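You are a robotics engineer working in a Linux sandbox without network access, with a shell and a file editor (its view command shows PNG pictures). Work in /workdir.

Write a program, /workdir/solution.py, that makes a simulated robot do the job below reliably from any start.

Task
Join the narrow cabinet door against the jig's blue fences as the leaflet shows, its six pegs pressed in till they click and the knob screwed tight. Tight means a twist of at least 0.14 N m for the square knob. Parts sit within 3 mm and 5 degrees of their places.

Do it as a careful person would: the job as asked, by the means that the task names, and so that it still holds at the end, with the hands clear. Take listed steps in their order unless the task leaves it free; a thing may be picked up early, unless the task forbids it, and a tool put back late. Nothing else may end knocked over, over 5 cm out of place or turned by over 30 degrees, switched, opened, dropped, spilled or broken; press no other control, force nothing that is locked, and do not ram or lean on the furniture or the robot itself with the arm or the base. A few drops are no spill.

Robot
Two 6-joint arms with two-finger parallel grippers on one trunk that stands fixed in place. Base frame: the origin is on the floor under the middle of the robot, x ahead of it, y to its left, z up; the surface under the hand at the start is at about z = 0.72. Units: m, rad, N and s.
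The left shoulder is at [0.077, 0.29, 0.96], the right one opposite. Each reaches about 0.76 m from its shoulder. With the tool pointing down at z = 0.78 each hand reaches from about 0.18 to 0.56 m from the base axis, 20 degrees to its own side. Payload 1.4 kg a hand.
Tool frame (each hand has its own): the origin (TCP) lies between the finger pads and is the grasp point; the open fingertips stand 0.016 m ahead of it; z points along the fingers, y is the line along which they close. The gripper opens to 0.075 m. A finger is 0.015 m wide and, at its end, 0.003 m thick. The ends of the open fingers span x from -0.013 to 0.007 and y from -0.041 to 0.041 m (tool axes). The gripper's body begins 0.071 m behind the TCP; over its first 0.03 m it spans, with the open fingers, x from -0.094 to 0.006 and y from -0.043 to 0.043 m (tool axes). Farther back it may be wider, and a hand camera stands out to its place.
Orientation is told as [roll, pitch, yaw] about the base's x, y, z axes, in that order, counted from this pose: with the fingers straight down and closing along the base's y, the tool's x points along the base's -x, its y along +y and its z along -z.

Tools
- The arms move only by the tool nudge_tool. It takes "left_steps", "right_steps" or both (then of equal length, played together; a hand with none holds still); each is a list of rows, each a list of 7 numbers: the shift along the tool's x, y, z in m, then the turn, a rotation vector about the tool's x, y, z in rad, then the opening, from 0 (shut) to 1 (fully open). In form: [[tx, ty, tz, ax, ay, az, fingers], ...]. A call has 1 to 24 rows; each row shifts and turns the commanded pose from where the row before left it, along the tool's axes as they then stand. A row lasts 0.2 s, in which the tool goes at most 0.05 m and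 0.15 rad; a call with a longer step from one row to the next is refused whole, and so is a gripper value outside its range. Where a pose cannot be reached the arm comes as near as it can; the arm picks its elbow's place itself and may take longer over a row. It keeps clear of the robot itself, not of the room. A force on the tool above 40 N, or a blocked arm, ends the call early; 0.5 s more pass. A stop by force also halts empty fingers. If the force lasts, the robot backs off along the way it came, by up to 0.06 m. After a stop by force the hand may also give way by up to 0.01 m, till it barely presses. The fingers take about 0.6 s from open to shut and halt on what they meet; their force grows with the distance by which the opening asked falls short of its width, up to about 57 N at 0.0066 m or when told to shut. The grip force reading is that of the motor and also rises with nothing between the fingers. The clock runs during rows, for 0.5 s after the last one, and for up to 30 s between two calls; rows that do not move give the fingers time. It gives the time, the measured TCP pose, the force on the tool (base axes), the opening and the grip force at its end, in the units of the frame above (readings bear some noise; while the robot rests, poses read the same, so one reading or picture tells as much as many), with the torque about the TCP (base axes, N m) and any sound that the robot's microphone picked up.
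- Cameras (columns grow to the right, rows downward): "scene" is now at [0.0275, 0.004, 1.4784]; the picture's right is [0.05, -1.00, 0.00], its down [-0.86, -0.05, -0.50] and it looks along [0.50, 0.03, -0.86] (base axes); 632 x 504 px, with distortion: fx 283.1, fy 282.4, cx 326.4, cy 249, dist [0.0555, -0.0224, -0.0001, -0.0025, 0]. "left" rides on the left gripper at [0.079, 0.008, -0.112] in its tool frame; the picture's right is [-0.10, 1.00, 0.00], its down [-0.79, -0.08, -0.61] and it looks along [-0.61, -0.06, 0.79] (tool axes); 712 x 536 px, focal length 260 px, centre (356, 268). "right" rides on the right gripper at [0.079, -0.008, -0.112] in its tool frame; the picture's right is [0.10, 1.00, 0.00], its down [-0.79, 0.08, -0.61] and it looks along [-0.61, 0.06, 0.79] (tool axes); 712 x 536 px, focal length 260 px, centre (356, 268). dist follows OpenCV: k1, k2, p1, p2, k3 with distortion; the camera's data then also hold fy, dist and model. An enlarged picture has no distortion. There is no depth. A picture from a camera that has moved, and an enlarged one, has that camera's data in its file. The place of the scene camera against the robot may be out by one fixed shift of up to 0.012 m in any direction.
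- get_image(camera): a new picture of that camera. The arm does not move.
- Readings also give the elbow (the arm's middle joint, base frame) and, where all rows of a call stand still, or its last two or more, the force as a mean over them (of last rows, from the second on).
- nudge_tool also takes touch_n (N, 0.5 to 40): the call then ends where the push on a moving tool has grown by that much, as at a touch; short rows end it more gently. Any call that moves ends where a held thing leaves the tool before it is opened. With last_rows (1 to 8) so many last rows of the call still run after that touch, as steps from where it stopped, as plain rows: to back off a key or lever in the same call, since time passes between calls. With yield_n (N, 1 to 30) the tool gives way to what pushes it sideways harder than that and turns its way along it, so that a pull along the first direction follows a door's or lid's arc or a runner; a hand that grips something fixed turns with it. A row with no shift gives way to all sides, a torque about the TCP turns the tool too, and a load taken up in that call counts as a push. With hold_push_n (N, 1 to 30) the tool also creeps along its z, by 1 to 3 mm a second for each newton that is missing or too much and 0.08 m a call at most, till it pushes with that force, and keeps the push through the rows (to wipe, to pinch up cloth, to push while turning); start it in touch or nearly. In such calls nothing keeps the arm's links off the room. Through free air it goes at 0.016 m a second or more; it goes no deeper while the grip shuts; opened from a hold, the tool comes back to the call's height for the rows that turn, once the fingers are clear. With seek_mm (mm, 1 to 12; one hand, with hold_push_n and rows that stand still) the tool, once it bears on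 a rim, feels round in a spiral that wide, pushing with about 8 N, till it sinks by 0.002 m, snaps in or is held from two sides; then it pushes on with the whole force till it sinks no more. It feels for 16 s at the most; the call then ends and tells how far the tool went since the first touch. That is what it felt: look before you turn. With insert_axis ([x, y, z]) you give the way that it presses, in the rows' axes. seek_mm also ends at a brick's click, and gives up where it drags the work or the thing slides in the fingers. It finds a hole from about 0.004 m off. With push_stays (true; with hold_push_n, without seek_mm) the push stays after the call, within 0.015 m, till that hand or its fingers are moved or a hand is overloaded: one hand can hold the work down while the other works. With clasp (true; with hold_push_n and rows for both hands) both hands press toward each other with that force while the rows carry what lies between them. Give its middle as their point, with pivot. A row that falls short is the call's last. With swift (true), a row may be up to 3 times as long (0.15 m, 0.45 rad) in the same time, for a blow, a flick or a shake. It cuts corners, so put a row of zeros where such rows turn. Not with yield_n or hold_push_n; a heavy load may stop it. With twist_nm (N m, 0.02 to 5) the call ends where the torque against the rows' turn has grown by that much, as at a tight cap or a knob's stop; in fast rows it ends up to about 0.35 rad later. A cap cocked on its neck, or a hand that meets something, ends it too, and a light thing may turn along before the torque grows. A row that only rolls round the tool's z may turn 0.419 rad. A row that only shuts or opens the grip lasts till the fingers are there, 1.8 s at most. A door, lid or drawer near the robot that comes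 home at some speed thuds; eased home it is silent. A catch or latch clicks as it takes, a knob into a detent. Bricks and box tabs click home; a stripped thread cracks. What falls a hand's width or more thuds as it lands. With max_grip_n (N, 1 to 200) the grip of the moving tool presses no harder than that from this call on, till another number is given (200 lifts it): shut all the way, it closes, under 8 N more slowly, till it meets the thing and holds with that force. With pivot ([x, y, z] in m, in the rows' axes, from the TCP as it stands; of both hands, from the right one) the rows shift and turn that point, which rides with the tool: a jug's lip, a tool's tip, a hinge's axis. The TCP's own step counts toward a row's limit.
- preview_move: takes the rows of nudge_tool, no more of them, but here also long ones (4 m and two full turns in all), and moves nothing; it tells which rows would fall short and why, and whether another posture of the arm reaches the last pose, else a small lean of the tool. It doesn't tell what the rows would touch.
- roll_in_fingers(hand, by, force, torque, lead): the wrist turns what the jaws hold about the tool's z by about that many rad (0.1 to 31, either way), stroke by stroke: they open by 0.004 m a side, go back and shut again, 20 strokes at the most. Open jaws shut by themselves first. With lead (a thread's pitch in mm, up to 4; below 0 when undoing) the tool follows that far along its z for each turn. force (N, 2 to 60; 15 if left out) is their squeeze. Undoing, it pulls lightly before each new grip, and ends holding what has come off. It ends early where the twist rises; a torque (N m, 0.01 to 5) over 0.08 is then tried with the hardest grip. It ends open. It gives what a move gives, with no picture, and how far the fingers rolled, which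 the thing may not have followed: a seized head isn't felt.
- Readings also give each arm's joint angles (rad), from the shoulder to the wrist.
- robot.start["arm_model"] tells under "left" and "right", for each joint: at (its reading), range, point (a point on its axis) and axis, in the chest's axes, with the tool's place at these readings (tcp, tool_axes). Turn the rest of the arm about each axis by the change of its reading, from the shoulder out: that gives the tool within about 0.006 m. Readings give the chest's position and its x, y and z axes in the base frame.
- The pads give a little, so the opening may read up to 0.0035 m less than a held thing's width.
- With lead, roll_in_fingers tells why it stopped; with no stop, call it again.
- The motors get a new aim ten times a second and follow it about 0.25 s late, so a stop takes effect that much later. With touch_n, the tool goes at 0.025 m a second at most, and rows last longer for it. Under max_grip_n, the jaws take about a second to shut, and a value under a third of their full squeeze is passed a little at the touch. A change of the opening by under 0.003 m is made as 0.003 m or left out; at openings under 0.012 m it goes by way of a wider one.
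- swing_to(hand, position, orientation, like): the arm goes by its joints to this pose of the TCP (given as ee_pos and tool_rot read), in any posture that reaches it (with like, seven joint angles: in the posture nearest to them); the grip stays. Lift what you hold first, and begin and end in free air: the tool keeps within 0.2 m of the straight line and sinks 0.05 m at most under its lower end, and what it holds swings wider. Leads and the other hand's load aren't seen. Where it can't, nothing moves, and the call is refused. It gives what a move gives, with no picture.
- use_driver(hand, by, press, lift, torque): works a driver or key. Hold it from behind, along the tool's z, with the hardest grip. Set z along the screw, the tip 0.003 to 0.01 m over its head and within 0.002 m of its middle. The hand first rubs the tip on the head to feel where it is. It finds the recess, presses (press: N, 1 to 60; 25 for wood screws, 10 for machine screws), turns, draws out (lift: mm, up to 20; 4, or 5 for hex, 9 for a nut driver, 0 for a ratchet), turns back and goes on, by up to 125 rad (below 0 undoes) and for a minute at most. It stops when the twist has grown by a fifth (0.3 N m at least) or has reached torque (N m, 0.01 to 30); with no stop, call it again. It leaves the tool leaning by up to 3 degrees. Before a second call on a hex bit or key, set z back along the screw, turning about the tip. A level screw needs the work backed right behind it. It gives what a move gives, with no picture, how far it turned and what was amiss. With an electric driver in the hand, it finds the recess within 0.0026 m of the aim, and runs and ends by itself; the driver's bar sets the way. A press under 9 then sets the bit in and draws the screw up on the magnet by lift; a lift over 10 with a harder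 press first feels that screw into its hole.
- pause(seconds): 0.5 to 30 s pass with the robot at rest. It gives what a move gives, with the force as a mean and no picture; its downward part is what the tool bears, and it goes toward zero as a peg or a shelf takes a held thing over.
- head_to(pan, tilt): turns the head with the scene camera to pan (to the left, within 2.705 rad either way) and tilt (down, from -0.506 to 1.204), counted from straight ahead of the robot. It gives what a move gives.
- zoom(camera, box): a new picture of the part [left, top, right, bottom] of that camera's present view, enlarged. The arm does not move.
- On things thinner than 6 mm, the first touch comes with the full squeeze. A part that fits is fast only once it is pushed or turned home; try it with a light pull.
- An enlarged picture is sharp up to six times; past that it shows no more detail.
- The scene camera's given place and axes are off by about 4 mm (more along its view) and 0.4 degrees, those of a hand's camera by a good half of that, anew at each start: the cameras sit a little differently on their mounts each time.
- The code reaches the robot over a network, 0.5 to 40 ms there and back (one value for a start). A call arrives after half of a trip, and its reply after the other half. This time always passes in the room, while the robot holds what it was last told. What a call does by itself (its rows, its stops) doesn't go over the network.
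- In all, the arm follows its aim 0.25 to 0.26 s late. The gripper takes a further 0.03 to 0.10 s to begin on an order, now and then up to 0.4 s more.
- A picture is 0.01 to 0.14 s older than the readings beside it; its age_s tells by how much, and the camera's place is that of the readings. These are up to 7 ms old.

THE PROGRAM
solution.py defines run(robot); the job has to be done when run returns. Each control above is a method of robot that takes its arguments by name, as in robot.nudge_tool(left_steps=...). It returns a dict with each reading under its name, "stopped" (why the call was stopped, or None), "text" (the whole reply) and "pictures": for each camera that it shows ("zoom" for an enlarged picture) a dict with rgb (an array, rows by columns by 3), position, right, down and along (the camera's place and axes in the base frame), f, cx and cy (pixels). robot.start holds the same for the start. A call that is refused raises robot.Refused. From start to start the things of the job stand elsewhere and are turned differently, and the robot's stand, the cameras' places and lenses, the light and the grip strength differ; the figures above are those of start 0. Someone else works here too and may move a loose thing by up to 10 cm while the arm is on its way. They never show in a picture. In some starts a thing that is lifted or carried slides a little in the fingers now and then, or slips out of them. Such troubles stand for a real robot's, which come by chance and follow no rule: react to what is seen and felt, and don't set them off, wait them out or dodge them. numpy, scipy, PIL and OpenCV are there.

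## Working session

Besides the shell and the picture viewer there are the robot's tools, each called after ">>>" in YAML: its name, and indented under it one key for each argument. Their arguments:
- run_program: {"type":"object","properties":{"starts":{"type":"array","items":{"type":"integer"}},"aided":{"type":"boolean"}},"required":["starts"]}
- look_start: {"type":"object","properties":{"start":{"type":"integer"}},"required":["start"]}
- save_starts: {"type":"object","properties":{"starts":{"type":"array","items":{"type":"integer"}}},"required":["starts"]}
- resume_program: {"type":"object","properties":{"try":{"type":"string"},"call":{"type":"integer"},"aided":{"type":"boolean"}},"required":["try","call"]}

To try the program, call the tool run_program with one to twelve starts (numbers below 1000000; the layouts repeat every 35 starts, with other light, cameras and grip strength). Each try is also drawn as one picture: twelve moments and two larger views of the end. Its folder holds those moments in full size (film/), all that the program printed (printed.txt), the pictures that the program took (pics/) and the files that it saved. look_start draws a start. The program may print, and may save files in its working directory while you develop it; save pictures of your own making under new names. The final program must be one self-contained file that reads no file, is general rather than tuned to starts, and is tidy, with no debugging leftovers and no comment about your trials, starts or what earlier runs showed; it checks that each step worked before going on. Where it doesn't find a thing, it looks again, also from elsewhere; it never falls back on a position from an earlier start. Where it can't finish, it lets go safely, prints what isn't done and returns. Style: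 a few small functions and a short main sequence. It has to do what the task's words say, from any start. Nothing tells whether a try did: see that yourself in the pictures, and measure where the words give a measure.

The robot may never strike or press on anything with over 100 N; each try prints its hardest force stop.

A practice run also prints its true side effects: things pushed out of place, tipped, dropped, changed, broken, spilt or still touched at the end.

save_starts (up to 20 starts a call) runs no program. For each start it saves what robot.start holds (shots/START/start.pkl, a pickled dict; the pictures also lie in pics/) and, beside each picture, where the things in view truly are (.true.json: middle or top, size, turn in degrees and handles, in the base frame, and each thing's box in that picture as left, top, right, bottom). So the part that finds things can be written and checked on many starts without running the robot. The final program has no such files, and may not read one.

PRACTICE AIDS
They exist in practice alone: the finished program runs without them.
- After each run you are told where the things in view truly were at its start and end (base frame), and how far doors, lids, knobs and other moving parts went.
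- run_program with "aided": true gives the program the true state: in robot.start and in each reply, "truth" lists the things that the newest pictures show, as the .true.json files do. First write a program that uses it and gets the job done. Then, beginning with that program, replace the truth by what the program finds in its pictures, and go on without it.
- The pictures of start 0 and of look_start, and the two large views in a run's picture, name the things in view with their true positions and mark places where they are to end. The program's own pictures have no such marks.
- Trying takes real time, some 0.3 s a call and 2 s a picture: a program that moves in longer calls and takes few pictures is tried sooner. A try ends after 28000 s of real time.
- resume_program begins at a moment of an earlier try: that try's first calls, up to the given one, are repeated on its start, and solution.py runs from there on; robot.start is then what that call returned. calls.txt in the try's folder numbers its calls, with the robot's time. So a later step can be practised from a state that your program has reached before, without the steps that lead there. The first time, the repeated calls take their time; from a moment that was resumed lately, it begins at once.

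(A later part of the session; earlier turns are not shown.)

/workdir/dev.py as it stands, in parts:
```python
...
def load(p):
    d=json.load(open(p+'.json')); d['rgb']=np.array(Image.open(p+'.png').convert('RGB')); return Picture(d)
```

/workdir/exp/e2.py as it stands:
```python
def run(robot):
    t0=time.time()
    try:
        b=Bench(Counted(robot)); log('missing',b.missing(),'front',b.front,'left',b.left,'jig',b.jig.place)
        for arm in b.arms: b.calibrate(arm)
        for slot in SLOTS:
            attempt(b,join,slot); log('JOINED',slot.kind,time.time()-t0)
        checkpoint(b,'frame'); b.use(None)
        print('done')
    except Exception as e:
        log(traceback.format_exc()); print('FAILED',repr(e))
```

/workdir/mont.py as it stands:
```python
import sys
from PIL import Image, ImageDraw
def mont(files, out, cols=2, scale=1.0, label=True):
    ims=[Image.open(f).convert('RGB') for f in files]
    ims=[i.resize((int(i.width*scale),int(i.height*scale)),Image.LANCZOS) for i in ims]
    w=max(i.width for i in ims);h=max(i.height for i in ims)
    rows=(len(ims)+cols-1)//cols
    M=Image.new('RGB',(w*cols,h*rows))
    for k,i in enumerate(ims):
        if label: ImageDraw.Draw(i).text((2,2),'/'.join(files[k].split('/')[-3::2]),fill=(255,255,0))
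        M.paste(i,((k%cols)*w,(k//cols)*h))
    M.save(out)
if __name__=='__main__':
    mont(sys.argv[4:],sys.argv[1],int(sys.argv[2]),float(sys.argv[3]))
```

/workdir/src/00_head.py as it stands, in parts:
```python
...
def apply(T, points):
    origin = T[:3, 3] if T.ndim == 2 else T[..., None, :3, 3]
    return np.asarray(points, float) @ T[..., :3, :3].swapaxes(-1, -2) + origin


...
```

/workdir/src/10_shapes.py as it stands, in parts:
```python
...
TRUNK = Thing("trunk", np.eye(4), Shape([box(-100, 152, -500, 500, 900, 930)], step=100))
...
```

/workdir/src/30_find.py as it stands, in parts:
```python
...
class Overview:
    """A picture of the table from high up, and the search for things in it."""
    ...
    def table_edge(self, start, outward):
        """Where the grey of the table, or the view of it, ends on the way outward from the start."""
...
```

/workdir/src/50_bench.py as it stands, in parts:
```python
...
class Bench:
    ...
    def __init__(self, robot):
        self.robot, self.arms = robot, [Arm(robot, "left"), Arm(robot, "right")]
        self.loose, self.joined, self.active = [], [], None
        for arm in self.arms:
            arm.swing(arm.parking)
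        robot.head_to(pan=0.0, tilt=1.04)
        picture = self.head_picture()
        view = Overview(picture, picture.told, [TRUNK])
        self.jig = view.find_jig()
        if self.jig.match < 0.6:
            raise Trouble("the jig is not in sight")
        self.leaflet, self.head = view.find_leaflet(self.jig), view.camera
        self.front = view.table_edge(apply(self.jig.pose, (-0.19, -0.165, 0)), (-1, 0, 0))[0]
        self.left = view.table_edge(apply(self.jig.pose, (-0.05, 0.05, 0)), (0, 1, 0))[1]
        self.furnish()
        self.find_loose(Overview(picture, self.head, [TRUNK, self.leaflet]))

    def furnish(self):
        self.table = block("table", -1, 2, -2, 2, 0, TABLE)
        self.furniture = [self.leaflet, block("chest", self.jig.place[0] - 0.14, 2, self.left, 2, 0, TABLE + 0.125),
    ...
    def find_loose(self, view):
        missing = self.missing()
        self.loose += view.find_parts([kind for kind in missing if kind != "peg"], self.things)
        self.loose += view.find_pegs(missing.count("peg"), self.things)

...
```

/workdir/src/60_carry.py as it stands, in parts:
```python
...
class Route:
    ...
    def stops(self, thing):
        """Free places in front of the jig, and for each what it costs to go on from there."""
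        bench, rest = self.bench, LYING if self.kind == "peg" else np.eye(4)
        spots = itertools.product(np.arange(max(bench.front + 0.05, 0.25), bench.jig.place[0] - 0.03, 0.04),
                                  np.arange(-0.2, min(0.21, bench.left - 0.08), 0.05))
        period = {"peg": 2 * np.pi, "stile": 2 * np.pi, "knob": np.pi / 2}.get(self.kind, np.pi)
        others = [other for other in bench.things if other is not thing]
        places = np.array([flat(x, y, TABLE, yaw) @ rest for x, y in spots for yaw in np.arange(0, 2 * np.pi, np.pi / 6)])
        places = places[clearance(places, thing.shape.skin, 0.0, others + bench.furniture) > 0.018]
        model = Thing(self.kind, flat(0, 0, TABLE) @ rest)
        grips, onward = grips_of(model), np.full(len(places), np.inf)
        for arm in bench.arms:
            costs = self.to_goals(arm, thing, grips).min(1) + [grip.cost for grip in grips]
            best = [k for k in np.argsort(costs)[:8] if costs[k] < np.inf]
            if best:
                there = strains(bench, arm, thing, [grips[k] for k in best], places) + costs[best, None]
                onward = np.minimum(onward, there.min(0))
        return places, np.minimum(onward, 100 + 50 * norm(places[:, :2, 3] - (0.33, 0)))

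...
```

View /workdir/start0/pics/000_scene.png

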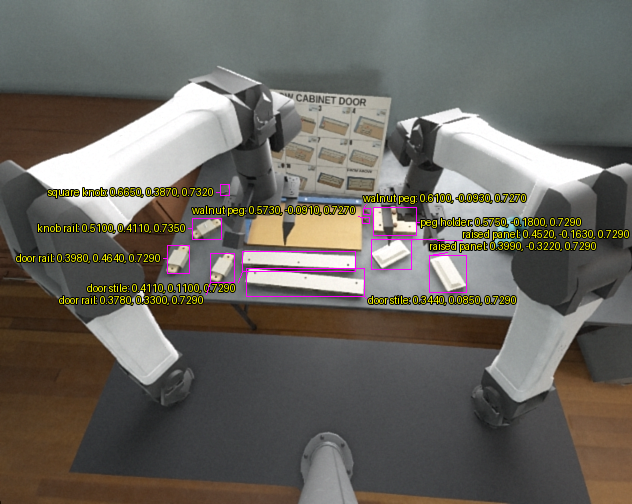

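```bash
cd /workdir; cat exp/e4.py; cat sim.py; cat mk_layouts.py; cat why.py
```

```text
def run(robot):
    arms=[Arm(robot,'left'),Arm(robot,'right')]
    for a in arms: a.swing(a.parking)
    a=arms[0]; seen=set()
    for yaw,tilt,z,y in ((-90,0,.78,.05),(-90,20,.73,.05),(-90,45,.73,.05),(-90,20,.78,.05),(0,0,.73,.3),(0,-38,.73,.2),(90,20,.73,.35),(-45,20,.73,.1)):
        T=pose((.36,y,z),tool_axes(yaw*DEG,tilt*DEG)); P=np.array([a.command,shifted(T,.1*UP),T]+[shifted(T,(-.1-.01*k,0,0)) for k in range(20)])
        rows=[[*s,.7] for s in twist_to(np.eye(4),inverse(P[:-1])@P[1:]).tolist()]
        r=robot.preview_move(left_steps=rows); log(yaw,tilt,z,r['text'][:420].replace('\n',' / '))
    T=pose((.42,.15,.86),tool_axes(-2.0,50*DEG)); a.swing(T); save('a',a.picture().rgb); pickle.dump(robot.get_image(camera='left')['pictures']['left'],open('a.pkl','wb'))
    robot.head_to(pan=0.,tilt=1.2); save('b',robot.get_image(camera='scene')['pictures']['scene']['rgb'])
"""offline planning harness: perfect arms, no pictures"""
exec(open('dev.py').read())
import traceback
VERB='-v' in sys.argv
class Refused(Exception): pass
class Fake:
    Refused=Refused
    def __init__(s,start):
        s.start=start; s.L={h:Linkage(start,h) for h in ('left','right')}; s.calls=0
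        for l in s.L.values(): l.errors=l.errors*0
        s.cmd={h:read_pose(start,h) for h in s.L}; s.q={h:l.zero for h,l in s.L.items()}; s.w={h:.075 for h in s.L}; s.rows=0
    def reply(s):
        r={'stopped':None,'text':''}
        for h,l in s.L.items():
            T=l.chain(s.q[h])[0]; r[h+'_ee_pos']=T[:3,3]; r[h+'_tool_rot']=Rotation.from_matrix(T[:3,:3]@FINGERS_DOWN).as_euler('xyz'); r[h+'_width']=s.w[h]; r[h+'_ft_force']=[0,0,0]; r[h+'_joint angles']=np.insert(s.q[h],2,0); r[h+'_moment']=[0,0,0]
        return r
    def nudge_tool(s,**k):
        s.calls+=1
        for h in s.L:
            for row in k.get(h+'_steps',[]):
                assert norm(row[:3])<=.05 and norm(row[3:6])<=.15 and 0<=row[6]<=1,row
                s.cmd[h]=s.cmd[h]@pose(row[:3],turn(row[3:6])); s.w[h]=max(row[6]*.075,.014); s.rows+=1
            if h+'_steps' in k: s.q[h]=s.L[h].solve(s.cmd[h],s.q[h],40)[0]
        return s.reply()
    def swing_to(s,hand,position,orientation,**k):
        s.calls+=1; s.cmd[hand]=pose(position,Rotation.from_euler('xyz',orientation).as_matrix()@FINGERS_DOWN); s.q[hand]=s.L[hand].solve(s.cmd[hand])[0]
FRICTION_LAG=FRICTION_LAG*0; USUAL_ERRORS=USUAL_ERRORS*0
Bench.look=lambda *a,**k:1.0
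Bench.survey=lambda s:s.use(None)
Arm.find_mount=lambda s:True
check_hold=lambda arm:None
find_peg_again=lambda *a:None
HEIGHTS=itertools.cycle((0.004,0.0))
def peg_height(bench,arm,peg,stile,mouth):
    h=next(HEIGHTS); peg.pose=pose(apply(stile.pose,mouth)+(0.005+h)*UP); return h
NOTE=[]
def debug(what,*a):
    if what=='grasp': NOTE.append(f"{a[0].side[0].upper()}{round(np.arcsin(-a[2][2,0])/DEG)}")
    if what=='trouble': NOTE.append('TROUBLE('+'<'.join(f.name for f in traceback.extract_tb(sys.exc_info()[2])[:0:-1])+': '+str(sys.exc_info()[1])+')')
    if what=='plan' and VERB: print('   ',*a)
def make(n):
    start=pickle.load(open(f'shots/{n}/start.pkl','rb')); r=Fake(start)
    L=pickle.load(open('layouts.pkl','rb'))[n]
    b=Bench.__new__(Bench); b.robot=r; b.arms=[Arm(r,'left'),Arm(r,'right')]; b.joined=[]; b.active=None
    for a in b.arms: a.swing(a.parking)
    b.jig=Thing('jig',L['jig']); b.leaflet=Thing('leaflet',L['leaflet']); b.loose=[Thing(*t) for t in L['loose']]
    b.front=b.jig.place[0]-.23; b.left=b.jig.place[1]+.23; b.furnish(); return b
def trial(n,parts):
    b=make(n); t0=time.time(); NOTE.clear()
    try:
        if 'f' in parts:
            for a in b.arms: b.calibrate(a)
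        for slot in SLOTS:
            if 'f' in parts: NOTE.append('|'); attempt(b,join,slot)
            else:
                p=next(t for t in b.loose if t.kind==slot.kind); b.loose.remove(p); b.joined.append(p); p.pose=home_of(b,slot)
        for hole in HOLES if 'p' in parts else ():
            if any(t.kind=='peg' for t in b.loose): NOTE.append('|'); attempt(b,set_peg,hole)
        if 'k' in parts: NOTE.append('|'); attempt(b,fit_knob)
        res='ok'
    except Trouble as e: res='FAIL'
    seen=[]
    for x in NOTE:
        if not (x.startswith('TROUBLE') and x in seen): seen.append(x)
    print(n,res,b.robot.calls,f'{time.time()-t0:.0f}s',' '.join(seen),flush=True)
if __name__=='__main__':
    for n in eval(sys.argv[2]): trial(n,sys.argv[1])
from dev import *
rng=np.random.default_rng(0); out={}
for n in range(35):
    seen=[]
    fs=glob.glob(f'shots/{n}/pics/*.true.json'); lists=[json.load(open(f)) for f in fs]
    lists=[d if isinstance(d,list) else d.get('things',d) for d in lists]
    if n<12: lists.append(pickle.load(open(f'runs/004_start{n}/out.pkl','rb'))[0]['truth'])
    for d in lists:
        for t in d:
            if 'centre' in t and not any(t['name']==s['name'] and norm(np.subtract(t['centre'],s['centre']))<.004 for s in seen): seen.append(t)
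    things=from_truth(seen)
    for t in things: t.pose[2,3]=TABLE
    st=[t for t in things if t.kind=='stile']; first=max(st,key=lambda t:t.place[0])
    jig=flat(round((first.place[0]+.21)/.05-.5)*.05+.025,round((first.place[1]+.165)/.05-.5)*.05+.025,TABLE)
    for t in seen:
        if t['name']=='walnut peg':
            c=np.array(t['centre'])
            T=pose(c+.006*UP) if t['tilt']<45 else pose(c-.006*UP,FINGERS_DOWN) if t['tilt']>135 else flat(*c[:2],TABLE,t['yaw']*DEG+np.pi*rng.integers(2))@LYING@pose((0,0,.006))
            things.append(Thing('peg',T))
    lf=[t for t in seen if t['name']=='leaflet']
    leaf=flat(*lf[0]['centre'][:2],TABLE,(lf[0]['yaw']+90)*DEG)@flat(-.095,0) if lf else jig@flat(.1,-.16)
    miss=list((Counter(PARTS)-Counter(t.kind for t in things)).elements())
    for k in miss:
        for _ in range(999):
            side=1 if k in('rail','knob rail','knob') else -1
            T=flat(jig[0,3]+rng.uniform(-.25,0),jig[1,3]-.165+side*rng.uniform(.23,.36),TABLE,rng.uniform(0,7))@(LYING if k=='peg' else np.eye(4))
            if clearance(T[None],SHAPES[k].skin,0,things+[Thing('jig',jig)])[0]>.015: things.append(Thing(k,T)); break
    print(n,jig[:2,3],(first.place-jig[:3,3])[:2].round(3),miss,end=' ; ')
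    out[n]=dict(jig=jig,leaflet=leaf,loose=[(t.kind,t.pose) for t in things])
pickle.dump(out,open('layouts.pkl','wb'))
import sys; args=sys.argv[1:]; sys.argv=sys.argv[:1]
exec(open('sim.py').read().replace("__name__=='__main__'","False"))
def top(b,name):
    im=np.full((330,520,3),255,np.uint8); f=lambda p:np.c_[260-p[:,1]*450,330-(p[:,0]-.1)*450].astype(np.int32)
    for t in b.furniture[:2]+b.things:
        for s in t.shape.solids: cv2.polylines(im,[cv2.convexHull(f(apply(t.pose,s)))],True,(0,0,200) if t.kind=='knob rail' else (0,0,0))
    for y in (.3,-.3):
        for r in (.49,.61,.7): cv2.circle(im,tuple(int(v) for v in f(np.array([[.06,y]]))[0]),int(r*450),(200,200,200))
    cv2.putText(im,name,(5,15),0,.5,(0,0,0)); return im
LAST=[]
_strain=strain
def strain(bench,arm,tools,opening,ignore):
    LAST.append((arm,tools,opening,ignore)); return _strain(bench,arm,tools,opening,ignore)
def why(b,arm,tools,opening,ignore):
    ok=(arm.solve(tools)[1]<3e-4); up=arm.solve(shifted(tools,.045*UP))[1]<3e-4; c=Counter()
    for t in b.things+b.furniture+[b.table]:
        if all(t is not i for i in ignore) and ok.any():
            n=(clearance(tools[ok],*hand_points(opening),[t])<=0).sum()
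            if n: c[t.kind]+=int(n)
    return f'{arm.side[0]} n{len(tools)} reach{ok.sum()} up{(ok&up).sum()} {dict(c)}'
def attempt(b,step,*a):
    global B; B=b
    try: step(b,*a)
    except Exception as e:
        print('  ',e,'|',' ; '.join(why(b,*l) for l in LAST[-int(args[2]):]))
        tb=sys.exc_info()[2]
        while tb.tb_next: tb=tb.tb_next
        L=tb.tb_frame.f_locals
        if 'gaps' in L and 'path' in L:
            print('    travel',L['arm'].side,L['here'][:3,3],L['target'][:3,3],'jump',np.abs(np.diff(L['path'],axis=0)).max(),{t.kind:round(g*1000,1) for t in b.things+b.furniture+[b.table] if (g:=clearance(L['tools'],*hand_points(L['arm'].opening),[t]).min())<.003})
        raise Trouble
ims=[]
for n in eval(args[1]):
    B=None; trial(n,args[0]); ims.append(top(B or make(n),str(n)))
while len(ims)%3: ims.append(ims[0]*0)
cv2.imwrite('/tmp/m.png',np.vstack([np.hstack(ims[i:i+3]) for i in range(0,len(ims),3)]))
```

```bash
cd /workdir; python mont.py /tmp/m.png 2 1.0 runs/013_start17/o001_a.jpg runs/013_start17/o002_b.jpg; python - <<'E'
import pickle,numpy as np
L=pickle.load(open('layouts.pkl','rb'))
for n,l in L.items():
    st=[T for k,T in l['loose'] if k=='stile']
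    print(n,l['jig'][:2,3].round(3),[ (T[:2,3].round(3).tolist(), round(np.degrees(np.arctan2(T[1,0],T[0,0])))) for T in st], 'minx other',min((round(T[0,3],3),k) for k,T in l['loose'] if k!='stile'))
E
```

```text
0 [0.625 0.275] [([0.411, 0.11], 0), ([0.344, 0.085], 177)] minx other (np.float64(0.378), 'rail')
1 [0.575 0.225] [([0.365, 0.084], 2), ([0.292, 0.078], 176)] minx other (np.float64(0.306), 'rail')
2 [0.575 0.125] [([0.367, -0.023], -2), ([0.282, 0.015], 179)] minx other (np.float64(0.304), 'rail')
3 [0.525 0.225] [([0.32, 0.05], 0), ([0.226, 0.014], 179)] minx other (np.float64(0.243), 'panel')
4 [0.575 0.275] [([0.381, 0.097], -2), ([0.297, 0.119], -176)] minx other (np.float64(0.355), 'rail')
5 [0.525 0.175] [([0.32, 0.007], -1), ([0.225, -0.01], 180)] minx other (np.float64(0.265), 'rail')
6 [0.625 0.225] [([0.419, 0.061], 1), ([0.346, 0.106], 176)] minx other (np.float64(0.346), 'panel')
7 [0.575 0.125] [([0.362, -0.038], 0), ([0.294, -0.082], -179)] minx other (np.float64(0.291), 'rail')
8 [0.575 0.275] [([0.368, 0.089], 2), ([0.283, 0.072], -179)] minx other (np.float64(0.287), 'rail')
9 [0.575 0.125] [([0.364, -0.036], -2), ([0.276, -0.025], 179)] minx other (np.float64(0.286), 'panel')
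10 [0.575 0.225] [([0.361, 0.06], 0), ([0.28, 0.18], 179)] minx other (np.float64(0.297), 'panel')
11 [0.475 0.225] [([0.261, 0.06], 0), ([0.188, 0.034], 180)] minx other (np.float64(0.219), 'rail')
12 [0.525 0.225] [([0.307, 0.062], 0), ([0.233, 0.135], 176)] minx other (np.float64(0.29), 'panel')
13 [0.625 0.125] [([0.407, -0.018], 0), ([0.323, -0.008], 179)] minx other (np.float64(0.343), 'panel')
14 [0.525 0.325] [([0.31, 0.161], 1), ([0.247, 0.14], 180)] minx other (np.float64(0.288), 'rail')
15 [0.625 0.375] [([0.415, 0.192], -2), ([0.33, 0.163], 179)] minx other (np.float64(0.347), 'panel')
16 [0.575 0.225] [([0.361, 0.06], 0), ([0.282, 0.071], 177)] minx other (np.float64(0.34), 'panel')
17 [0.475 0.225] [([0.26, 0.063], 1), ([0.196, 0.071], 180)] minx other (np.float64(0.212), 'rail')
18 [0.625 0.325] [([0.417, 0.142], 0), ([0.353, 0.107], 179)] minx other (np.float64(0.368), 'rail')
19 [0.575 0.175] [([0.371, 0.023], -1), ([0.276, -0.016], 177)] minx other (np.float64(0.323), 'rail')
20 [0.625 0.275] [([0.412, 0.113], -1), ([0.339, 0.1], -176)] minx other (np.float64(0.407), 'knob rail')
21 [0.575 0.325] [([0.363, 0.152], 0), ([0.298, 0.086], -178)] minx other (np.float64(0.284), 'rail')
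22 [0.625 0.125] [([0.413, -0.025], -2), ([0.326, -0.058], 178)] minx other (np.float64(0.336), 'panel')
23 [0.575 0.225] [([0.369, 0.058], 1), ([0.294, 0.019], -177)] minx other (np.float64(0.298), 'rail')
24 [0.625 0.275] [([0.411, 0.11], 0), ([0.334, 0.13], 178)] minx other (np.float64(0.331), 'rail')
25 [0.625 0.275] [([0.415, 0.134], -3), ([0.345, 0.159], -179)] minx other (np.float64(0.355), 'panel')
26 [0.625 0.175] [([0.408, -0.008], -1), ([0.329, 0.0], -179)] minx other (np.float64(0.351), 'panel')
27 [0.525 0.125] [([0.311, -0.04], 0), ([0.235, -0.06], 177)] minx other (np.float64(0.275), 'rail')
28 [0.625 0.325] [([0.427, 0.185], 89), ([0.339, -0.081], 175)] minx other (np.float64(0.298), 'panel')
29 [0.525 0.175] [([0.301, 0.033], 1), ([0.218, 0.109], 6)] minx other (np.float64(0.258), 'panel')
30 [0.575 0.225] [([0.361, 0.06], 0), ([0.285, 0.067], 175)] minx other (np.float64(0.29), 'panel')
31 [0.525 0.275] [([0.314, 0.132], 0), ([0.234, 0.125], 180)] minx other (np.float64(0.241), 'panel')
32 [0.525 0.175] [([0.312, 0.018], 0), ([0.234, 0.038], -175)] minx other (np.float64(0.249), 'rail')
33 [0.625 0.175] [([0.416, 0.028], -3), ([0.321, 0.036], 180)] minx other (np.float64(0.343), 'panel')
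34 [0.625 0.225] [([0.411, 0.06], 0), ([0.326, 0.049], -179)] minx other (np.float64(0.319), 'rail')
```

View /tmp/m.png

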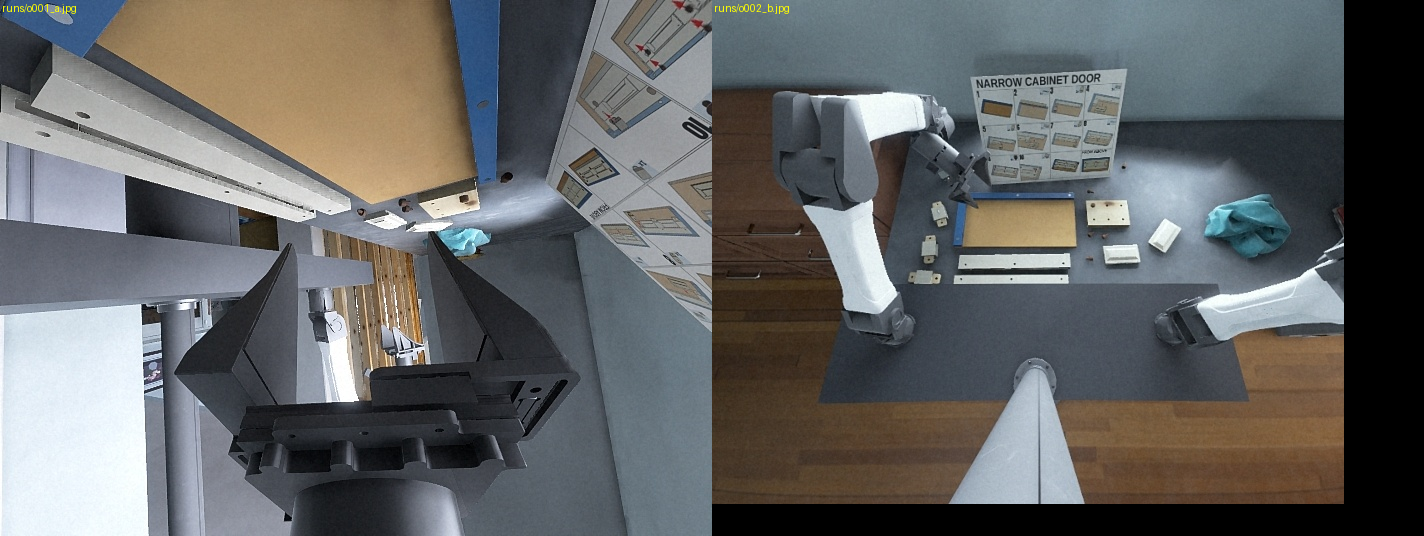

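```bash
cd /workdir
python - <<'E'
import re
p='src/50_bench.py'; s=open(p).read()
s=s.replace("""        self.front = view.table_edge(apply(self.jig.pose, (-0.19, -0.165, 0)), (-1, 0, 0))[0]
""","")
s=s.replace("""        self.find_loose(Overview(picture, self.head, [TRUNK, self.leaflet]))

    def furnish""","""        self.find_loose(Overview(picture, self.head, [TRUNK, self.leaflet]))
        self.front = min(apply(thing.pose, thing.shape.skin)[:, 0].min() for thing in self.things)

    def furnish""")
open(p,'w').write(s)
p='src/60_carry.py'; s=open(p).read()
s=s.replace("max(bench.front + 0.05, 0.25)","max(bench.front + 0.02, 0.25)")
open(p,'w').write(s)
E
python build.py exp/util.py exp/e2.py; cat lg.sh build.py
```

```text
#!/bin/bash
# lg.sh RUN [from-call] [to-call] : compact log
awk -v a=${2:-0} -v b=${3:-99999} '{n=substr($1,2)+0} /^\[/{on=(n>=a&&n<=b)} on' runs/$1/log.txt | grep -v '^ *[~^]*$' | sed -E 's/ +/ /g; s/\[ /[/g; s/ \]/]/g' | cut -c1-${W:-150}
import glob,sys
parts=sorted(glob.glob('src/[0-8]*.py'))+(sys.argv[1:] or ['src/90_main.py'])
open('solution.py','w').write('\n'.join(open(f).read() for f in parts))
```

>>> run_program:
  starts: [0,4,6,20]

```text
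start 0: the program ran to its end; ended at 425 s after 342 calls; force stops 0; side effects: none; picture: runs/014_start0/film.png
truly, at the start (base frame, m): door stile middle [0.411, 0.11, 0.729], turned -90.0 degrees; door stile middle [0.344, 0.085, 0.729], turned 87.0 degrees; door rail middle [0.398, 0.464, 0.729], turned -99.0 degrees; door rail middle [0.378, 0.33, 0.729], turned -107.0 degrees; knob rail middle [0.51, 0.411, 0.735], turned 42.0 degrees; raised panel middle [0.399, -0.322, 0.729], turned -159.0 degrees; raised panel middle [0.452, -0.163, 0.729], turned -57.0 degrees; walnut peg middle [0.573, -0.091, 0.727], turned 126.0 degrees; walnut peg middle [0.55, -0.18, 0.737], turned -90.0 degrees; walnut peg middle [0.497, -0.301, 0.727], turned 64.0 degrees; walnut peg middle [0.61, -0.093, 0.727], turned -129.0 degrees; walnut peg middle [0.6, -0.18, 0.737], turned -90.0 degrees; walnut peg middle [0.6, -0.226, 0.737], turned -90.0 degrees; square knob middle [0.665, 0.387, 0.732], turned 21.0 degrees; peg holder middle [0.575, -0.18, 0.729], turned -90.0 degrees
truly, at the end (base frame, m): door stile middle [0.604, 0.109, 0.741], turned -90.0 degrees; door stile middle [0.344, 0.085, 0.729], turned 87.0 degrees; door rail middle [0.56, 0.254, 0.741], turned -90.0 degrees; door rail middle [0.56, 0.11, 0.741], turned -90.0 degrees; knob rail middle [0.552, -0.036, 0.753], turned 90.0 degrees; raised panel middle [0.56, 0.037, 0.741], turned -90.0 degrees; raised panel middle [0.56, 0.182, 0.741], turned -90.0 degrees; walnut peg middle [0.573, -0.091, 0.727], turned 126.0 degrees; walnut peg middle [0.55, -0.18, 0.737], turned -90.0 degrees; walnut peg middle [0.497, -0.301, 0.727], turned 64.0 degrees; walnut peg middle [0.61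, -0.093, 0.727], turned -129.0 degrees; walnut peg middle [0.6, -0.18, 0.737], turned -90.0 degrees; walnut peg middle [0.6, -0.226, 0.737], turned -90.0 degrees; square knob middle [0.665, 0.387, 0.732], turned 21.0 degrees
FAILED Trouble('no knob rail is in reach')

start 4: the program ran to its end; ended at 325 s after 253 calls; force stops 1, the hardest at 41 N; side effects: none; picture: runs/014_start4/film.png
truly, at the start (base frame, m): door stile middle [0.381, 0.097, 0.729], turned -92.0 degrees; door stile middle [0.297, 0.119, 0.729], turned 94.0 degrees; door rail middle [0.355, 0.435, 0.729], turned -38.0 degrees; door rail middle [0.452, 0.331, 0.729], turned 85.0 degrees; knob rail middle [0.506, 0.425, 0.735], turned -120.0 degrees; raised panel middle [0.37, -0.171, 0.729], turned -174.0 degrees; raised panel middle [0.419, -0.326, 0.729], turned -16.0 degrees; walnut peg middle [0.358, -0.107, 0.727], turned 104.0 degrees; walnut peg middle [0.457, -0.156, 0.727], turned 156.0 degrees; walnut peg middle [0.536, -0.283, 0.727], turned 123.0 degrees; walnut peg middle [0.578, -0.09, 0.727], turned -68.0 degrees; walnut peg middle [0.676, -0.283, 0.727], turned -155.0 degrees; square knob middle [0.601, 0.332, 0.732], turned -133.0 degrees; small teal t-shirt middle [0.487, -0.611, 0.746], its own corners (two of the hem, then the upper outer ends) [[0.505, -0.619, 0.721], [0.471, -0.56, 0.721], [0.449, -0.524, 0.725], [0.553, -0.684, 0.721]], the middle of its top edge [0.487, -0.496, 0.721], 24% lying open
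truly, at the end (base frame, m): door stile middle [0.381, 0.097, 0.729], turned -92.0 degrees; door stile middle [0.554, 0.11, 0.741], turned -90.0 degrees; door rail middle [0.51, 0.255, 0.741], turned -90.0 degrees; door rail middle [0.452, 0.331, 0.729], turned 85.0 degrees; knob rail middle [0.506, 0.425, 0.735], turned -120.0 degrees; raised panel middle [0.509, 0.183, 0.747], turned 90.0 degrees; raised panel middle [0.465, 0.178, 0.748], turned 90.0 degrees; walnut peg middle [0.358, -0.107, 0.727], turned 104.0 degrees; walnut peg middle [0.536, -0.283, 0.727], turned 123.0 degrees; walnut peg middle [0.622, -0.232, 0.727], turned -41.0 degrees; walnut peg middle [0.676, -0.283, 0.727], turned -155.0 degrees; square knob middle [0.601, 0.332, 0.732], turned -133.0 degrees; small teal t-shirt middle [0.487, -0.611, 0.746], its own corners (two of the hem, then the upper outer ends) [[0.505, -0.619, 0.721], [0.471, -0.56, 0.721], [0.449, -0.524, 0.725], [0.553, -0.684, 0.721]], the middle of its top edge [0.487, -0.496, 0.721], 24% lying open
FAILED Trouble('no panel is in reach')

start 6: the program ran to its end; ended at 358 s after 279 calls; force stops 0; side effects: none; picture: runs/014_start6/film.png
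truly, at the start (base frame, m): door stile middle [0.419, 0.061, 0.729], turned -89.0 degrees; door stile middle [0.346, 0.106, 0.729], turned 86.0 degrees; door rail middle [0.353, 0.329, 0.729], turned 120.0 degrees; door rail middle [0.519, 0.296, 0.729], turned 100.0 degrees; knob rail middle [0.625, 0.394, 0.735], turned 82.0 degrees; raised panel middle [0.346, -0.168, 0.729], turned 86.0 degrees; raised panel middle [0.426, -0.34, 0.729], turned -12.0 degrees; walnut peg middle [0.504, -0.131, 0.727], turned 105.0 degrees; walnut peg middle [0.495, -0.19, 0.727], turned 148.0 degrees; walnut peg middle [0.513, -0.301, 0.727], turned 128.0 degrees; walnut peg middle [0.564, -0.14, 0.727], turned 53.0 degrees; walnut peg middle [0.651, -0.207, 0.727], turned 46.0 degrees; square knob middle [0.607, 0.328, 0.732], turned -86.0 degrees; peg holder middle [0.575, -0.23, 0.729], turned -90.0 degrees
truly, at the end (base frame, m): door stile middle [0.604, 0.06, 0.741], turned -90.0 degrees; door stile middle [0.346, 0.106, 0.729], turned 86.0 degrees; door rail middle [0.56, 0.205, 0.741], turned 90.0 degrees; door rail middle [0.56, 0.059, 0.741], turned 90.0 degrees; knob rail middle [0.625, 0.394, 0.735], turned 82.0 degrees; raised panel middle [0.561, 0.132, 0.741], turned 90.0 degrees; raised panel middle [0.426, -0.34, 0.729], turned -12.0 degrees; walnut peg middle [0.495, -0.19, 0.727], turned 148.0 degrees; walnut peg middle [0.513, -0.301, 0.727], turned 128.0 degrees; walnut peg middle [0.564, -0.14, 0.727], turned 53.0 degrees; walnut peg middle [0.651, -0.207, 0.727], turned 46.0 degrees; walnut peg middle [0.633, -0.315, 0.727], turned 140.0 degrees; square knob middle [0.607, 0.328, 0.732], turned -86.0 degrees; leaflet middle [0.816, 0.056, 0.853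], turned -92.0 degrees; peg holder middle [0.575, -0.23, 0.729], turned -90.0 degrees
FAILED Trouble('the panel is not where it was')

start 20: the program ran to its end; ended at 245 s after 210 calls; force stops 0; side effects: none; picture: runs/014_start20/film.png
truly, at the start (base frame, m): door stile middle [0.412, 0.113, 0.729], turned -91.0 degrees; door stile middle [0.339, 0.1, 0.729], turned 94.0 degrees; door rail middle [0.525, 0.454, 0.729], turned -93.0 degrees; door rail middle [0.659, 0.377, 0.729], turned 144.0 degrees; knob rail middle [0.407, 0.398, 0.735], turned -125.0 degrees; raised panel middle [0.566, -0.322, 0.729], turned 42.0 degrees; raised panel middle [0.428, -0.269, 0.729], turned -43.0 degrees; walnut peg middle [0.452, -0.114, 0.727], turned -171.0 degrees; walnut peg middle [0.513, -0.181, 0.727], turned 109.0 degrees; walnut peg middle [0.55, -0.226, 0.737], turned -90.0 degrees; walnut peg middle [0.655, -0.116, 0.727], turned -154.0 degrees; walnut peg middle [0.6, -0.18, 0.737], turned -90.0 degrees; walnut peg middle [0.692, -0.203, 0.727], turned 99.0 degrees; square knob middle [0.646, 0.479, 0.732], turned -8.0 degrees; peg holder middle [0.575, -0.18, 0.729], turned -90.0 degrees
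truly, at the end (base frame, m): door stile middle [0.604, 0.11, 0.741], turned -90.0 degrees; door stile middle [0.339, 0.1, 0.729], turned 94.0 degrees; door rail middle [0.525, 0.454, 0.729], turned -93.0 degrees; door rail middle [0.56, 0.255, 0.741], turned 90.0 degrees; knob rail middle [0.407, 0.398, 0.735], turned -125.0 degrees; raised panel middle [0.566, -0.322, 0.729], turned 42.0 degrees; raised panel middle [0.56, 0.183, 0.741], turned -90.0 degrees; walnut peg middle [0.452, -0.114, 0.727], turned -171.0 degrees; walnut peg middle [0.513, -0.181, 0.727], turned 109.0 degrees; walnut peg middle [0.55, -0.226, 0.737], turned -90.0 degrees; walnut peg middle [0.655, -0.116, 0.727], turned -154.0 degrees; walnut peg middle [0.692, -0.203, 0.727], turned 99.0 degrees; square knob middle [0.646, 0.479, 0.732], turned -8.0 degrees
FAILED Trouble('there is no free way')
```

```bash
cd /workdir; for s in 0 4 6 20; do echo == $s; grep -E 'TROUBLE|JOINED' runs/014_start$s/log.txt | cut -c1-170; done; ./lg.sh 014_start0 255 345
```

```text
== 0
[102] JOINED stile 139.515
[144] JOINED rail 192.530
[183] JOINED panel 240.469
[214] JOINED rail 279.763
[259] JOINED panel 335.084
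[311] TROUBLE find_again < push_forward < slide_home < join < attempt Trouble('the knob rail is not where it was')
[321] TROUBLE first_grip < fetch < join < attempt Trouble('no knob rail is in reach')
[328] TROUBLE first_grip < fetch < join < attempt Trouble('no knob rail is in reach')
[335] TROUBLE first_grip < fetch < join < attempt Trouble('no knob rail is in reach')
[342] TROUBLE first_grip < fetch < join < attempt Trouble('no knob rail is in reach')
    attempt(b,join,slot); log('JOINED',slot.kind,time.time()-t0)
== 4
[80] JOINED stile 128.557
[158] JOINED rail 221.945
[195] TROUBLE find_again < come_beside < push_forward < slide_home < join < attempt Trouble('the panel is not where it was')
[229] TROUBLE find_again < join < attempt Trouble('the panel is not where it was')
[239] TROUBLE first_grip < fetch < join < attempt Trouble('no panel is in reach')
[246] TROUBLE first_grip < fetch < join < attempt Trouble('no panel is in reach')
[253] TROUBLE first_grip < fetch < join < attempt Trouble('no panel is in reach')
    attempt(b,join,slot); log('JOINED',slot.kind,time.time()-t0)
== 6
[118] JOINED stile 158.416
[157] JOINED rail 205.585
[199] JOINED panel 257.320
[231] JOINED rail 297.086
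[231] TROUBLE first_grip < fetch < join < attempt Trouble('no panel is in reach')
[243] TROUBLE find_again < pick < fetch < join < attempt Trouble('the panel is not where it was')
[255] TROUBLE find_again < pick < fetch < join < attempt Trouble('the panel is not where it was')
[267] TROUBLE find_again < pick < fetch < join < attempt Trouble('the panel is not where it was')
[279] TROUBLE find_again < pick < fetch < join < attempt Trouble('the panel is not where it was')
    attempt(b,join,slot); log('JOINED',slot.kind,time.time()-t0)
== 20
[88] JOINED stile 115.614
[132] JOINED rail 172.743
[170] JOINED panel 222.757
[170] TROUBLE travel < pick < fetch < join < attempt Trouble('there is no free way')
[180] TROUBLE travel < pick < fetch < join < attempt Trouble('there is no free way')
[190] TROUBLE travel < pick < fetch < join < attempt Trouble('there is no free way')
[200] TROUBLE travel < pick < fetch < join < attempt Trouble('there is no free way')
[210] TROUBLE travel < pick < fetch < join < attempt Trouble('there is no free way')
    attempt(b,join,slot); log('JOINED',slot.kind,time.time()-t0)
[255] o60 look right 0.77 arm [-0.9 0.7 -0.1 -0. -0. 0.1] panel 0.88 [-0. -0. 0.1]
[255] nudge panel right 6.525 2.319
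[259] o61 look right 0.79 arm [1. -0.7 -0. -0.1 0.1 -0.1] panel 0.87 [-0.1 -0. -0.5]
[259] offset panel -0.267 1.160 0.036
[259] JOINED panel 335.084
[259] plan knob rail left 2.332 0.627
[264] o62 look left 0.79 arm [1. -2.8 0.9 -0. -0.1 -0.2] knob rail 0.87 [0.2 0.4 0.]
[267] shift [0.7 0.7 2.3] err [-0.2 0.6 -0.] dq [-1. -6. 1.] q3 1.62 [1.1 0. -0.8]
[268] shift [0.2 -0.6 -5.] err [1. 0.6 -0.1] dq [1. 16. -9.] q3 1.61 [-1.7 -0.6 -0.2]
[269] shift [-1. -0.6 0.1] err [2.1 0.7 1.6] dq [0. -2. 4.] q3 1.60 [0.5 0.6 -1.2]
[270] shift [-2.1 -0.7 -1.6] err [-3.6 -1.5 -3.1] dq [-0. 1. 5.] q3 1.63 [-1.9 1.8 7.6]
[270] grasp left knob rail [0.51 0.41 0.72] tilt 30 miss [-3.6 -1.5 -3.1 -0.2 0.8 0.1] [-1.9 1.8 7.6]
[273] o63 hold knob rail 0.90 w39.2 [-2. 0.1 1.1 0. 0.1 0.1]
[275] o64 hold knob rail 0.89 w39.2 [-0.2 0. 0.3 0. -0.1 -0.]
[276] o65 look left 0.79 arm [0.5 -0. 0.2 0.1 -0.1 0.1]
[278] shift [1.5 -0. 0.6] err [0.1 -0.6 -1.4] dq [1. 1. -4.] q3 1.62 [-1.7 -0.6 -0.4]
[279] shift [-0.1 0.6 1.4] err [-3.1 -1.6 -1.3] dq [-1. -5. 3.] q3 1.63 [2.2 1.1 -1.6]
[280] shift [3.2 1.7 -4.2] err [-0.3 0.5 0.5] dq [-1. 21. -21.] q3 1.62 [-2.4 -0.8 3.8]
[280] put left knob rail [0.51 0.41 0.72] miss [-0.2 0.5 0.1 -0.1 0.1 -0.2] [-2.4 -0.8 3.8]
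[282] plan knob rail left 2.331 0.627
[284] o66 look left 0.81 arm [-0.1 0.4 -0.4 -0. 0.1 0.1] knob rail 0.87 [-0.4 0.3 -0.2]
[287] shift [1. 1.1 1.3] err [1.3 1.2 0.8] dq [-2. -2. -2.] q3 1.62 [0. 0.2 -0.5]
[288] shift [-1.3 -1.2 -0.8] err [-1.2 -0.8 -0.3] dq [1. -1. 4.] q3 1.63 [1.1 1. -0.8]
[289] shift [1.2 0.8 -4.7] err [-0.2 0.5 0.5] dq [-1. 18. -14.] q3 1.62 [-2.6 -1.1 0.6]
[289] grasp left knob rail [0.51 0.41 0.72] tilt 30 miss [-0.2 0.5 0.5 0.1 -0. -0.2] [-2.6 -1.1 0.6]
[292] o67 hold knob rail 0.91 w39.3 [0.3 0. 0.2 -0. 0.1 0.]
[294] o68 hold knob rail 0.87 w39.0 [2.7 0.1 4.3 0.1 -0.8 -0.1]
[295] o69 look left 0.90 arm [-1.4 -0.6 0.7 0.1 0.1 -0.1]
[297] shift [-0.9 0.9 -1.5] err [-1.5 0.6 -1.5] dq [-0. 1. 3.] q3 1.13 [-0.8 1.3 0.2]
[298] shift [1.7 -0.7 1.6] err [2.3 -1.5 0.4] dq [-1. 0. -6.] q3 1.11 [-2.8 2.1 -0.6]
[299] shift [-2.5 1.7 -6.] err [-1. -0.5 0.2] dq [1. 9. 4.] q3 1.11 [-3.3 3.5 4.3]
[299] put left knob rail [0.51 -0.04 0.73] miss [-1.2 -0.3 -0.3 0. 0.4 0.2] [-3.3 3.5 4.3]
[302] o70 look left 0.88 arm [0.8 1.3 0.2 0.1 -0. 0.] knob rail 0.89 [1.7 1. 0.2]
[302] offset knob rail -54.544 -0.316 0.152
[304] o71 look left 0.82 arm [-0.1 0.5 0.2 -0. 0.1 -0.] knob rail 0.86 [0.4 0. 0.4]
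[306] shift [1.1 -1.8 0.2] err [-0.8 -1.5 0.1] dq [1. 4. -8.] q3 1.65 [-0.5 1.4 -0.1]
[307] shift [0.8 1.5 -0.1] err [-0.3 -0.1 0.2] dq [-3. -1. 2.] q3 1.66 [1.6 -2.3 -1.]
[308] shift [0.3 0.1 -5.2] err [1.5 -0.9 1.2] dq [-1. 16. -9.] q3 1.64 [-1.8 1.7 0.6]
[309] pushed [1.6 -0.6 0.9 0. 0.1 0.1] [-1.2 1.6 1.5]
[311] o72 look left 0.82 arm [-0.1 0.4 0.3 0.1 0.1 0.1] knob rail 0.39 [1.6 -0.9 -0.5]
[311] TROUBLE find_again < push_forward < slide_home < join < attempt Trouble('the knob rail is not where it was')
[321] TROUBLE first_grip < fetch < join < attempt Trouble('no knob rail is in reach')
[328] TROUBLE first_grip < fetch < join < attempt Trouble('no knob rail is in reach')
[335] TROUBLE first_grip < fetch < join < attempt Trouble('no knob rail is in reach')
[342] TROUBLE first_grip < fetch < join < attempt Trouble('no knob rail is in reach')
[342] Traceback (most recent call last):
 File "solution.py", line 1623, in run
 attempt(b,join,slot); log('JOINED',slot.kind,time.time()-t0)
 File "solution.py", line 1555, in attempt
 return step(bench, *arguments)
 File "solution.py", line 1426, in join
 arm, goal = Route(bench, slot.kind, goals, 20 * np.repeat(slot.short, len(flips))).fetch()
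 File "solution.py", line 1187, in fetch
 arm, thing, grip = self.first_grip()
 File "solution.py", line 1169, in first_grip
 raise Trouble(f"no {self.kind} is in reach")
<run_path>.Trouble: no knob rail is in reach
```

```bash
cd /workdir; python mont.py /tmp/m.png 2 1.0 runs/014_start0/o071_look.jpg runs/014_start0/o072_look.jpg; ./lg.sh 014_start4 158 232
```

```text
[158] o36 look left 0.89 arm [-0.1 0.1 0.1 0.1 -0.1 0.] rail 0.85 [-0. 0.1 -0.8]
[158] offset rail -0.762 -0.469 0.101
[158] JOINED rail 221.945
[158] plan panel left 2.788 1.160
[160] o37 look left 0.78 arm [-0.2 0.1 0.2 0.1 -0.1 -0.1] panel 0.65 [0.6 -0.1 -0.]
[164] shift [2.3 -3.2 -3.5] err [5.3 1.2 1.6] dq [-1. 22. -28.] q3 0.83 [-1.9 3. 0.9]
[165] shift [-5.3 -1.2 -1.6] err [0.6 7.8 -7.2] dq [10. -0. 7.] q3 0.87 [-1.3 3.7 2.6]
[166] shift [-0.6 -7.8 2.2] err [-1.8 3.1 -1.5] dq [7. 11. -28.] q3 0.83 [-0.2 1.7 1.3]
[167] shift [1.8 -3.1 1.5] err [3.1 3. -0.4] dq [-1. 5. -16.] q3 0.82 [-0.3 0. 0.5]
[168] shift [-3.1 -3. 0.4] err [1.3 1. -1.2] dq [7. 1. -4.] q3 0.82 [-0.3 2.3 -0.7]
[168] grasp left panel [0.36 -0.17 0.72] tilt 40 miss [1.3 1. -1.2 0.1 0.7 -0.1] [-0.3 2.3 -0.7]
[171] o38 hold panel 0.72 w57.0 [-1. -0. -2. 0.3 -0.1 -0.2]
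[174] o39 hold panel 0.76 w57.0 [0.1 -0. -0.1 -0.1 0.1 0.]
[175] o40 look left 0.88 arm [-0.7 1.6 0.3 -0.3 0.2 0.1]
[178] shift [2.2 -0.1 -2.5] err [6.6 -1.9 -0.3] dq [-0. 13. -13.] q3 1.50 [-2.4 1.4 5.5]
[179] shift [-6.7 2. 0.3] err [6.7 0.9 -1.5] dq [-3. -14. 27.] q3 1.53 [3.2 -1.4 2.6]
[180] > stopped in row 6 (left hand): the force on the tool changed by as much as was asked; the commanded pose now lies on the row's line, as far alo
[180] shift [-6.9 -0.5 -4.1] err [5.9 -1.2 0.5] dq [3. 1. 17.] q3 1.54 [-2.4 -0.4 -0.1]
[180] put left panel [0.49 0.18 0.73] miss [5.9 -1.4 0. -3.4 0.6 0.9] [-2.4 -0.4 -0.1]
[183] o41 look left 0.82 arm [-0.7 -0.9 0. -0.2 0.1 0.1] panel 0.69 [-1.9 2.6 1.1]
[183] offset panel -15.040 -2.710 1.143
[185] o42 look left 0.87 arm [0.4 0.5 -0.2 0. -0. 0.] panel 0.93 [0.5 -1.6 0.3]
[188] shift [0.8 6. -2.5] err [1.4 5.5 -2.] dq [-15. 7. -0.] q3 2.29 [-0.6 0.3 0.9]
[189] shift [-1.4 -5.5 2.] err [2.5 0.8 2.7] dq [14. -7. 3.] q3 2.29 [1. -0.6 -2.1]
[190] shift [-2.5 -0.8 -7.7] err [3.4 -2.7 5.] dq [4. 24. -7.] q3 2.28 [-1.6 -0.2 1.1]
[191] pushed [0.9 -5.3 1.6 -3.4 0.8 -0.1] [-1.8 -0.1 2.5]
[193] o43 look left 0.74 arm [0.2 0.5 -0. 0.1 -0.1 0.1] panel 0.52 [-3.3 -0. 2.5]
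[193] offset panel -3.345 -4.385 3.896
[195] o44 look left 0.71 arm [-0.1 -0.4 0.2 -0.1 0. -0.] panel 0.43 [-1.5 0.1 -0.3]
[195] TROUBLE find_again < come_beside < push_forward < slide_home < join < attempt Trouble('the panel is not where it was')
[205] plan panel right 3.091 1.350
[207] o45 look right 0.72 arm [2.1 2.2 1.1 0.5 -0.1 0.1] panel 0.59 [-0.2 -0.3 0.]
[210] shift [3. 4. 4.9] err [-1.2 -1.4 -1.7] dq [12. -16. 2.] q3 2.65 [-0.2 0. -2.2]
[211] shift [1.2 1.4 1.7] err [1.3 0.7 1.3] dq [4. -5. 0.] q3 2.65 [1. 0.1 -1.6]
[212] > stopped in row 6 (right hand): the force on the tool changed by as much as was asked; the commanded pose now lies on the row's line, as far al
[212] shift [-1.3 -0.7 -6.3] err [-1.8 -4.5 -1.9] dq [-2. 24. -9.] q3 2.65 [-4.7 -0.3 6.6]
[213] shift [1.8 4.5 1.9] err [-0.2 0.5 -0.9] dq [13. -5. -0.] q3 2.64 [1. 0. -1.9]
[214] shift [0.2 -0.5 0.9] err [-3.1 -4.6 -1.7] dq [-2. -3. 1.] q3 2.65 [0. 1.7 0.1]
[214] grasp right panel [0.41 -0.33 0.72] tilt 50 miss [-3.1 -4.6 -1.7 -0. 0.6 -0.7] [0. 1.7 0.1]
[217] o46 hold panel 0.63 w57.3 [-0. -0. 0.1 0.7 -0.1 0.7]
[220] o47 hold panel 0.71 w57.3 [-0. -0. 0.1 0.2 0.1 -0.]
[221] o48 look right 0.83 arm [-0.5 1.3 0.5 -0. -0.1 0.1]
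[224] shift [3.5 -5.4 -15.8] err [-2.4 4.9 13.4] dq [-10. 39. -22.] q3 0.78 [-10.5 -12.3 24.6]
[225] shift [2.9 -5.4 -13.8] err [-2.3 3.9 8.5] dq [-10. 32. -16.] q3 0.74 [-11.5 -12.3 29.4]
[226] > stopped in row 6 (right hand): the force on the tool passed its limit at 41 N (the readings are from after the stop); the commanded pose is no
[226] shift [2.9 -4.2 -14.3] err [-2.7 7.7 24.4] dq [-8. 38. -25.] q3 0.71 [-2.6 -2.8 9.8]
[226] put right panel [0.47 0.18 0.73] miss [-3.4 8.5 24.6 9.7 5.9 4.6] [-2.6 -2.8 9.8]
[229] o49 look right 0.65 arm [-0.5 0.6 -0.5 -0.1 -0. 0.1] panel 0.24 [2.8 -1.1 0.5]
[229] TROUBLE find_again < join < attempt Trouble('the panel is not where it was')
```

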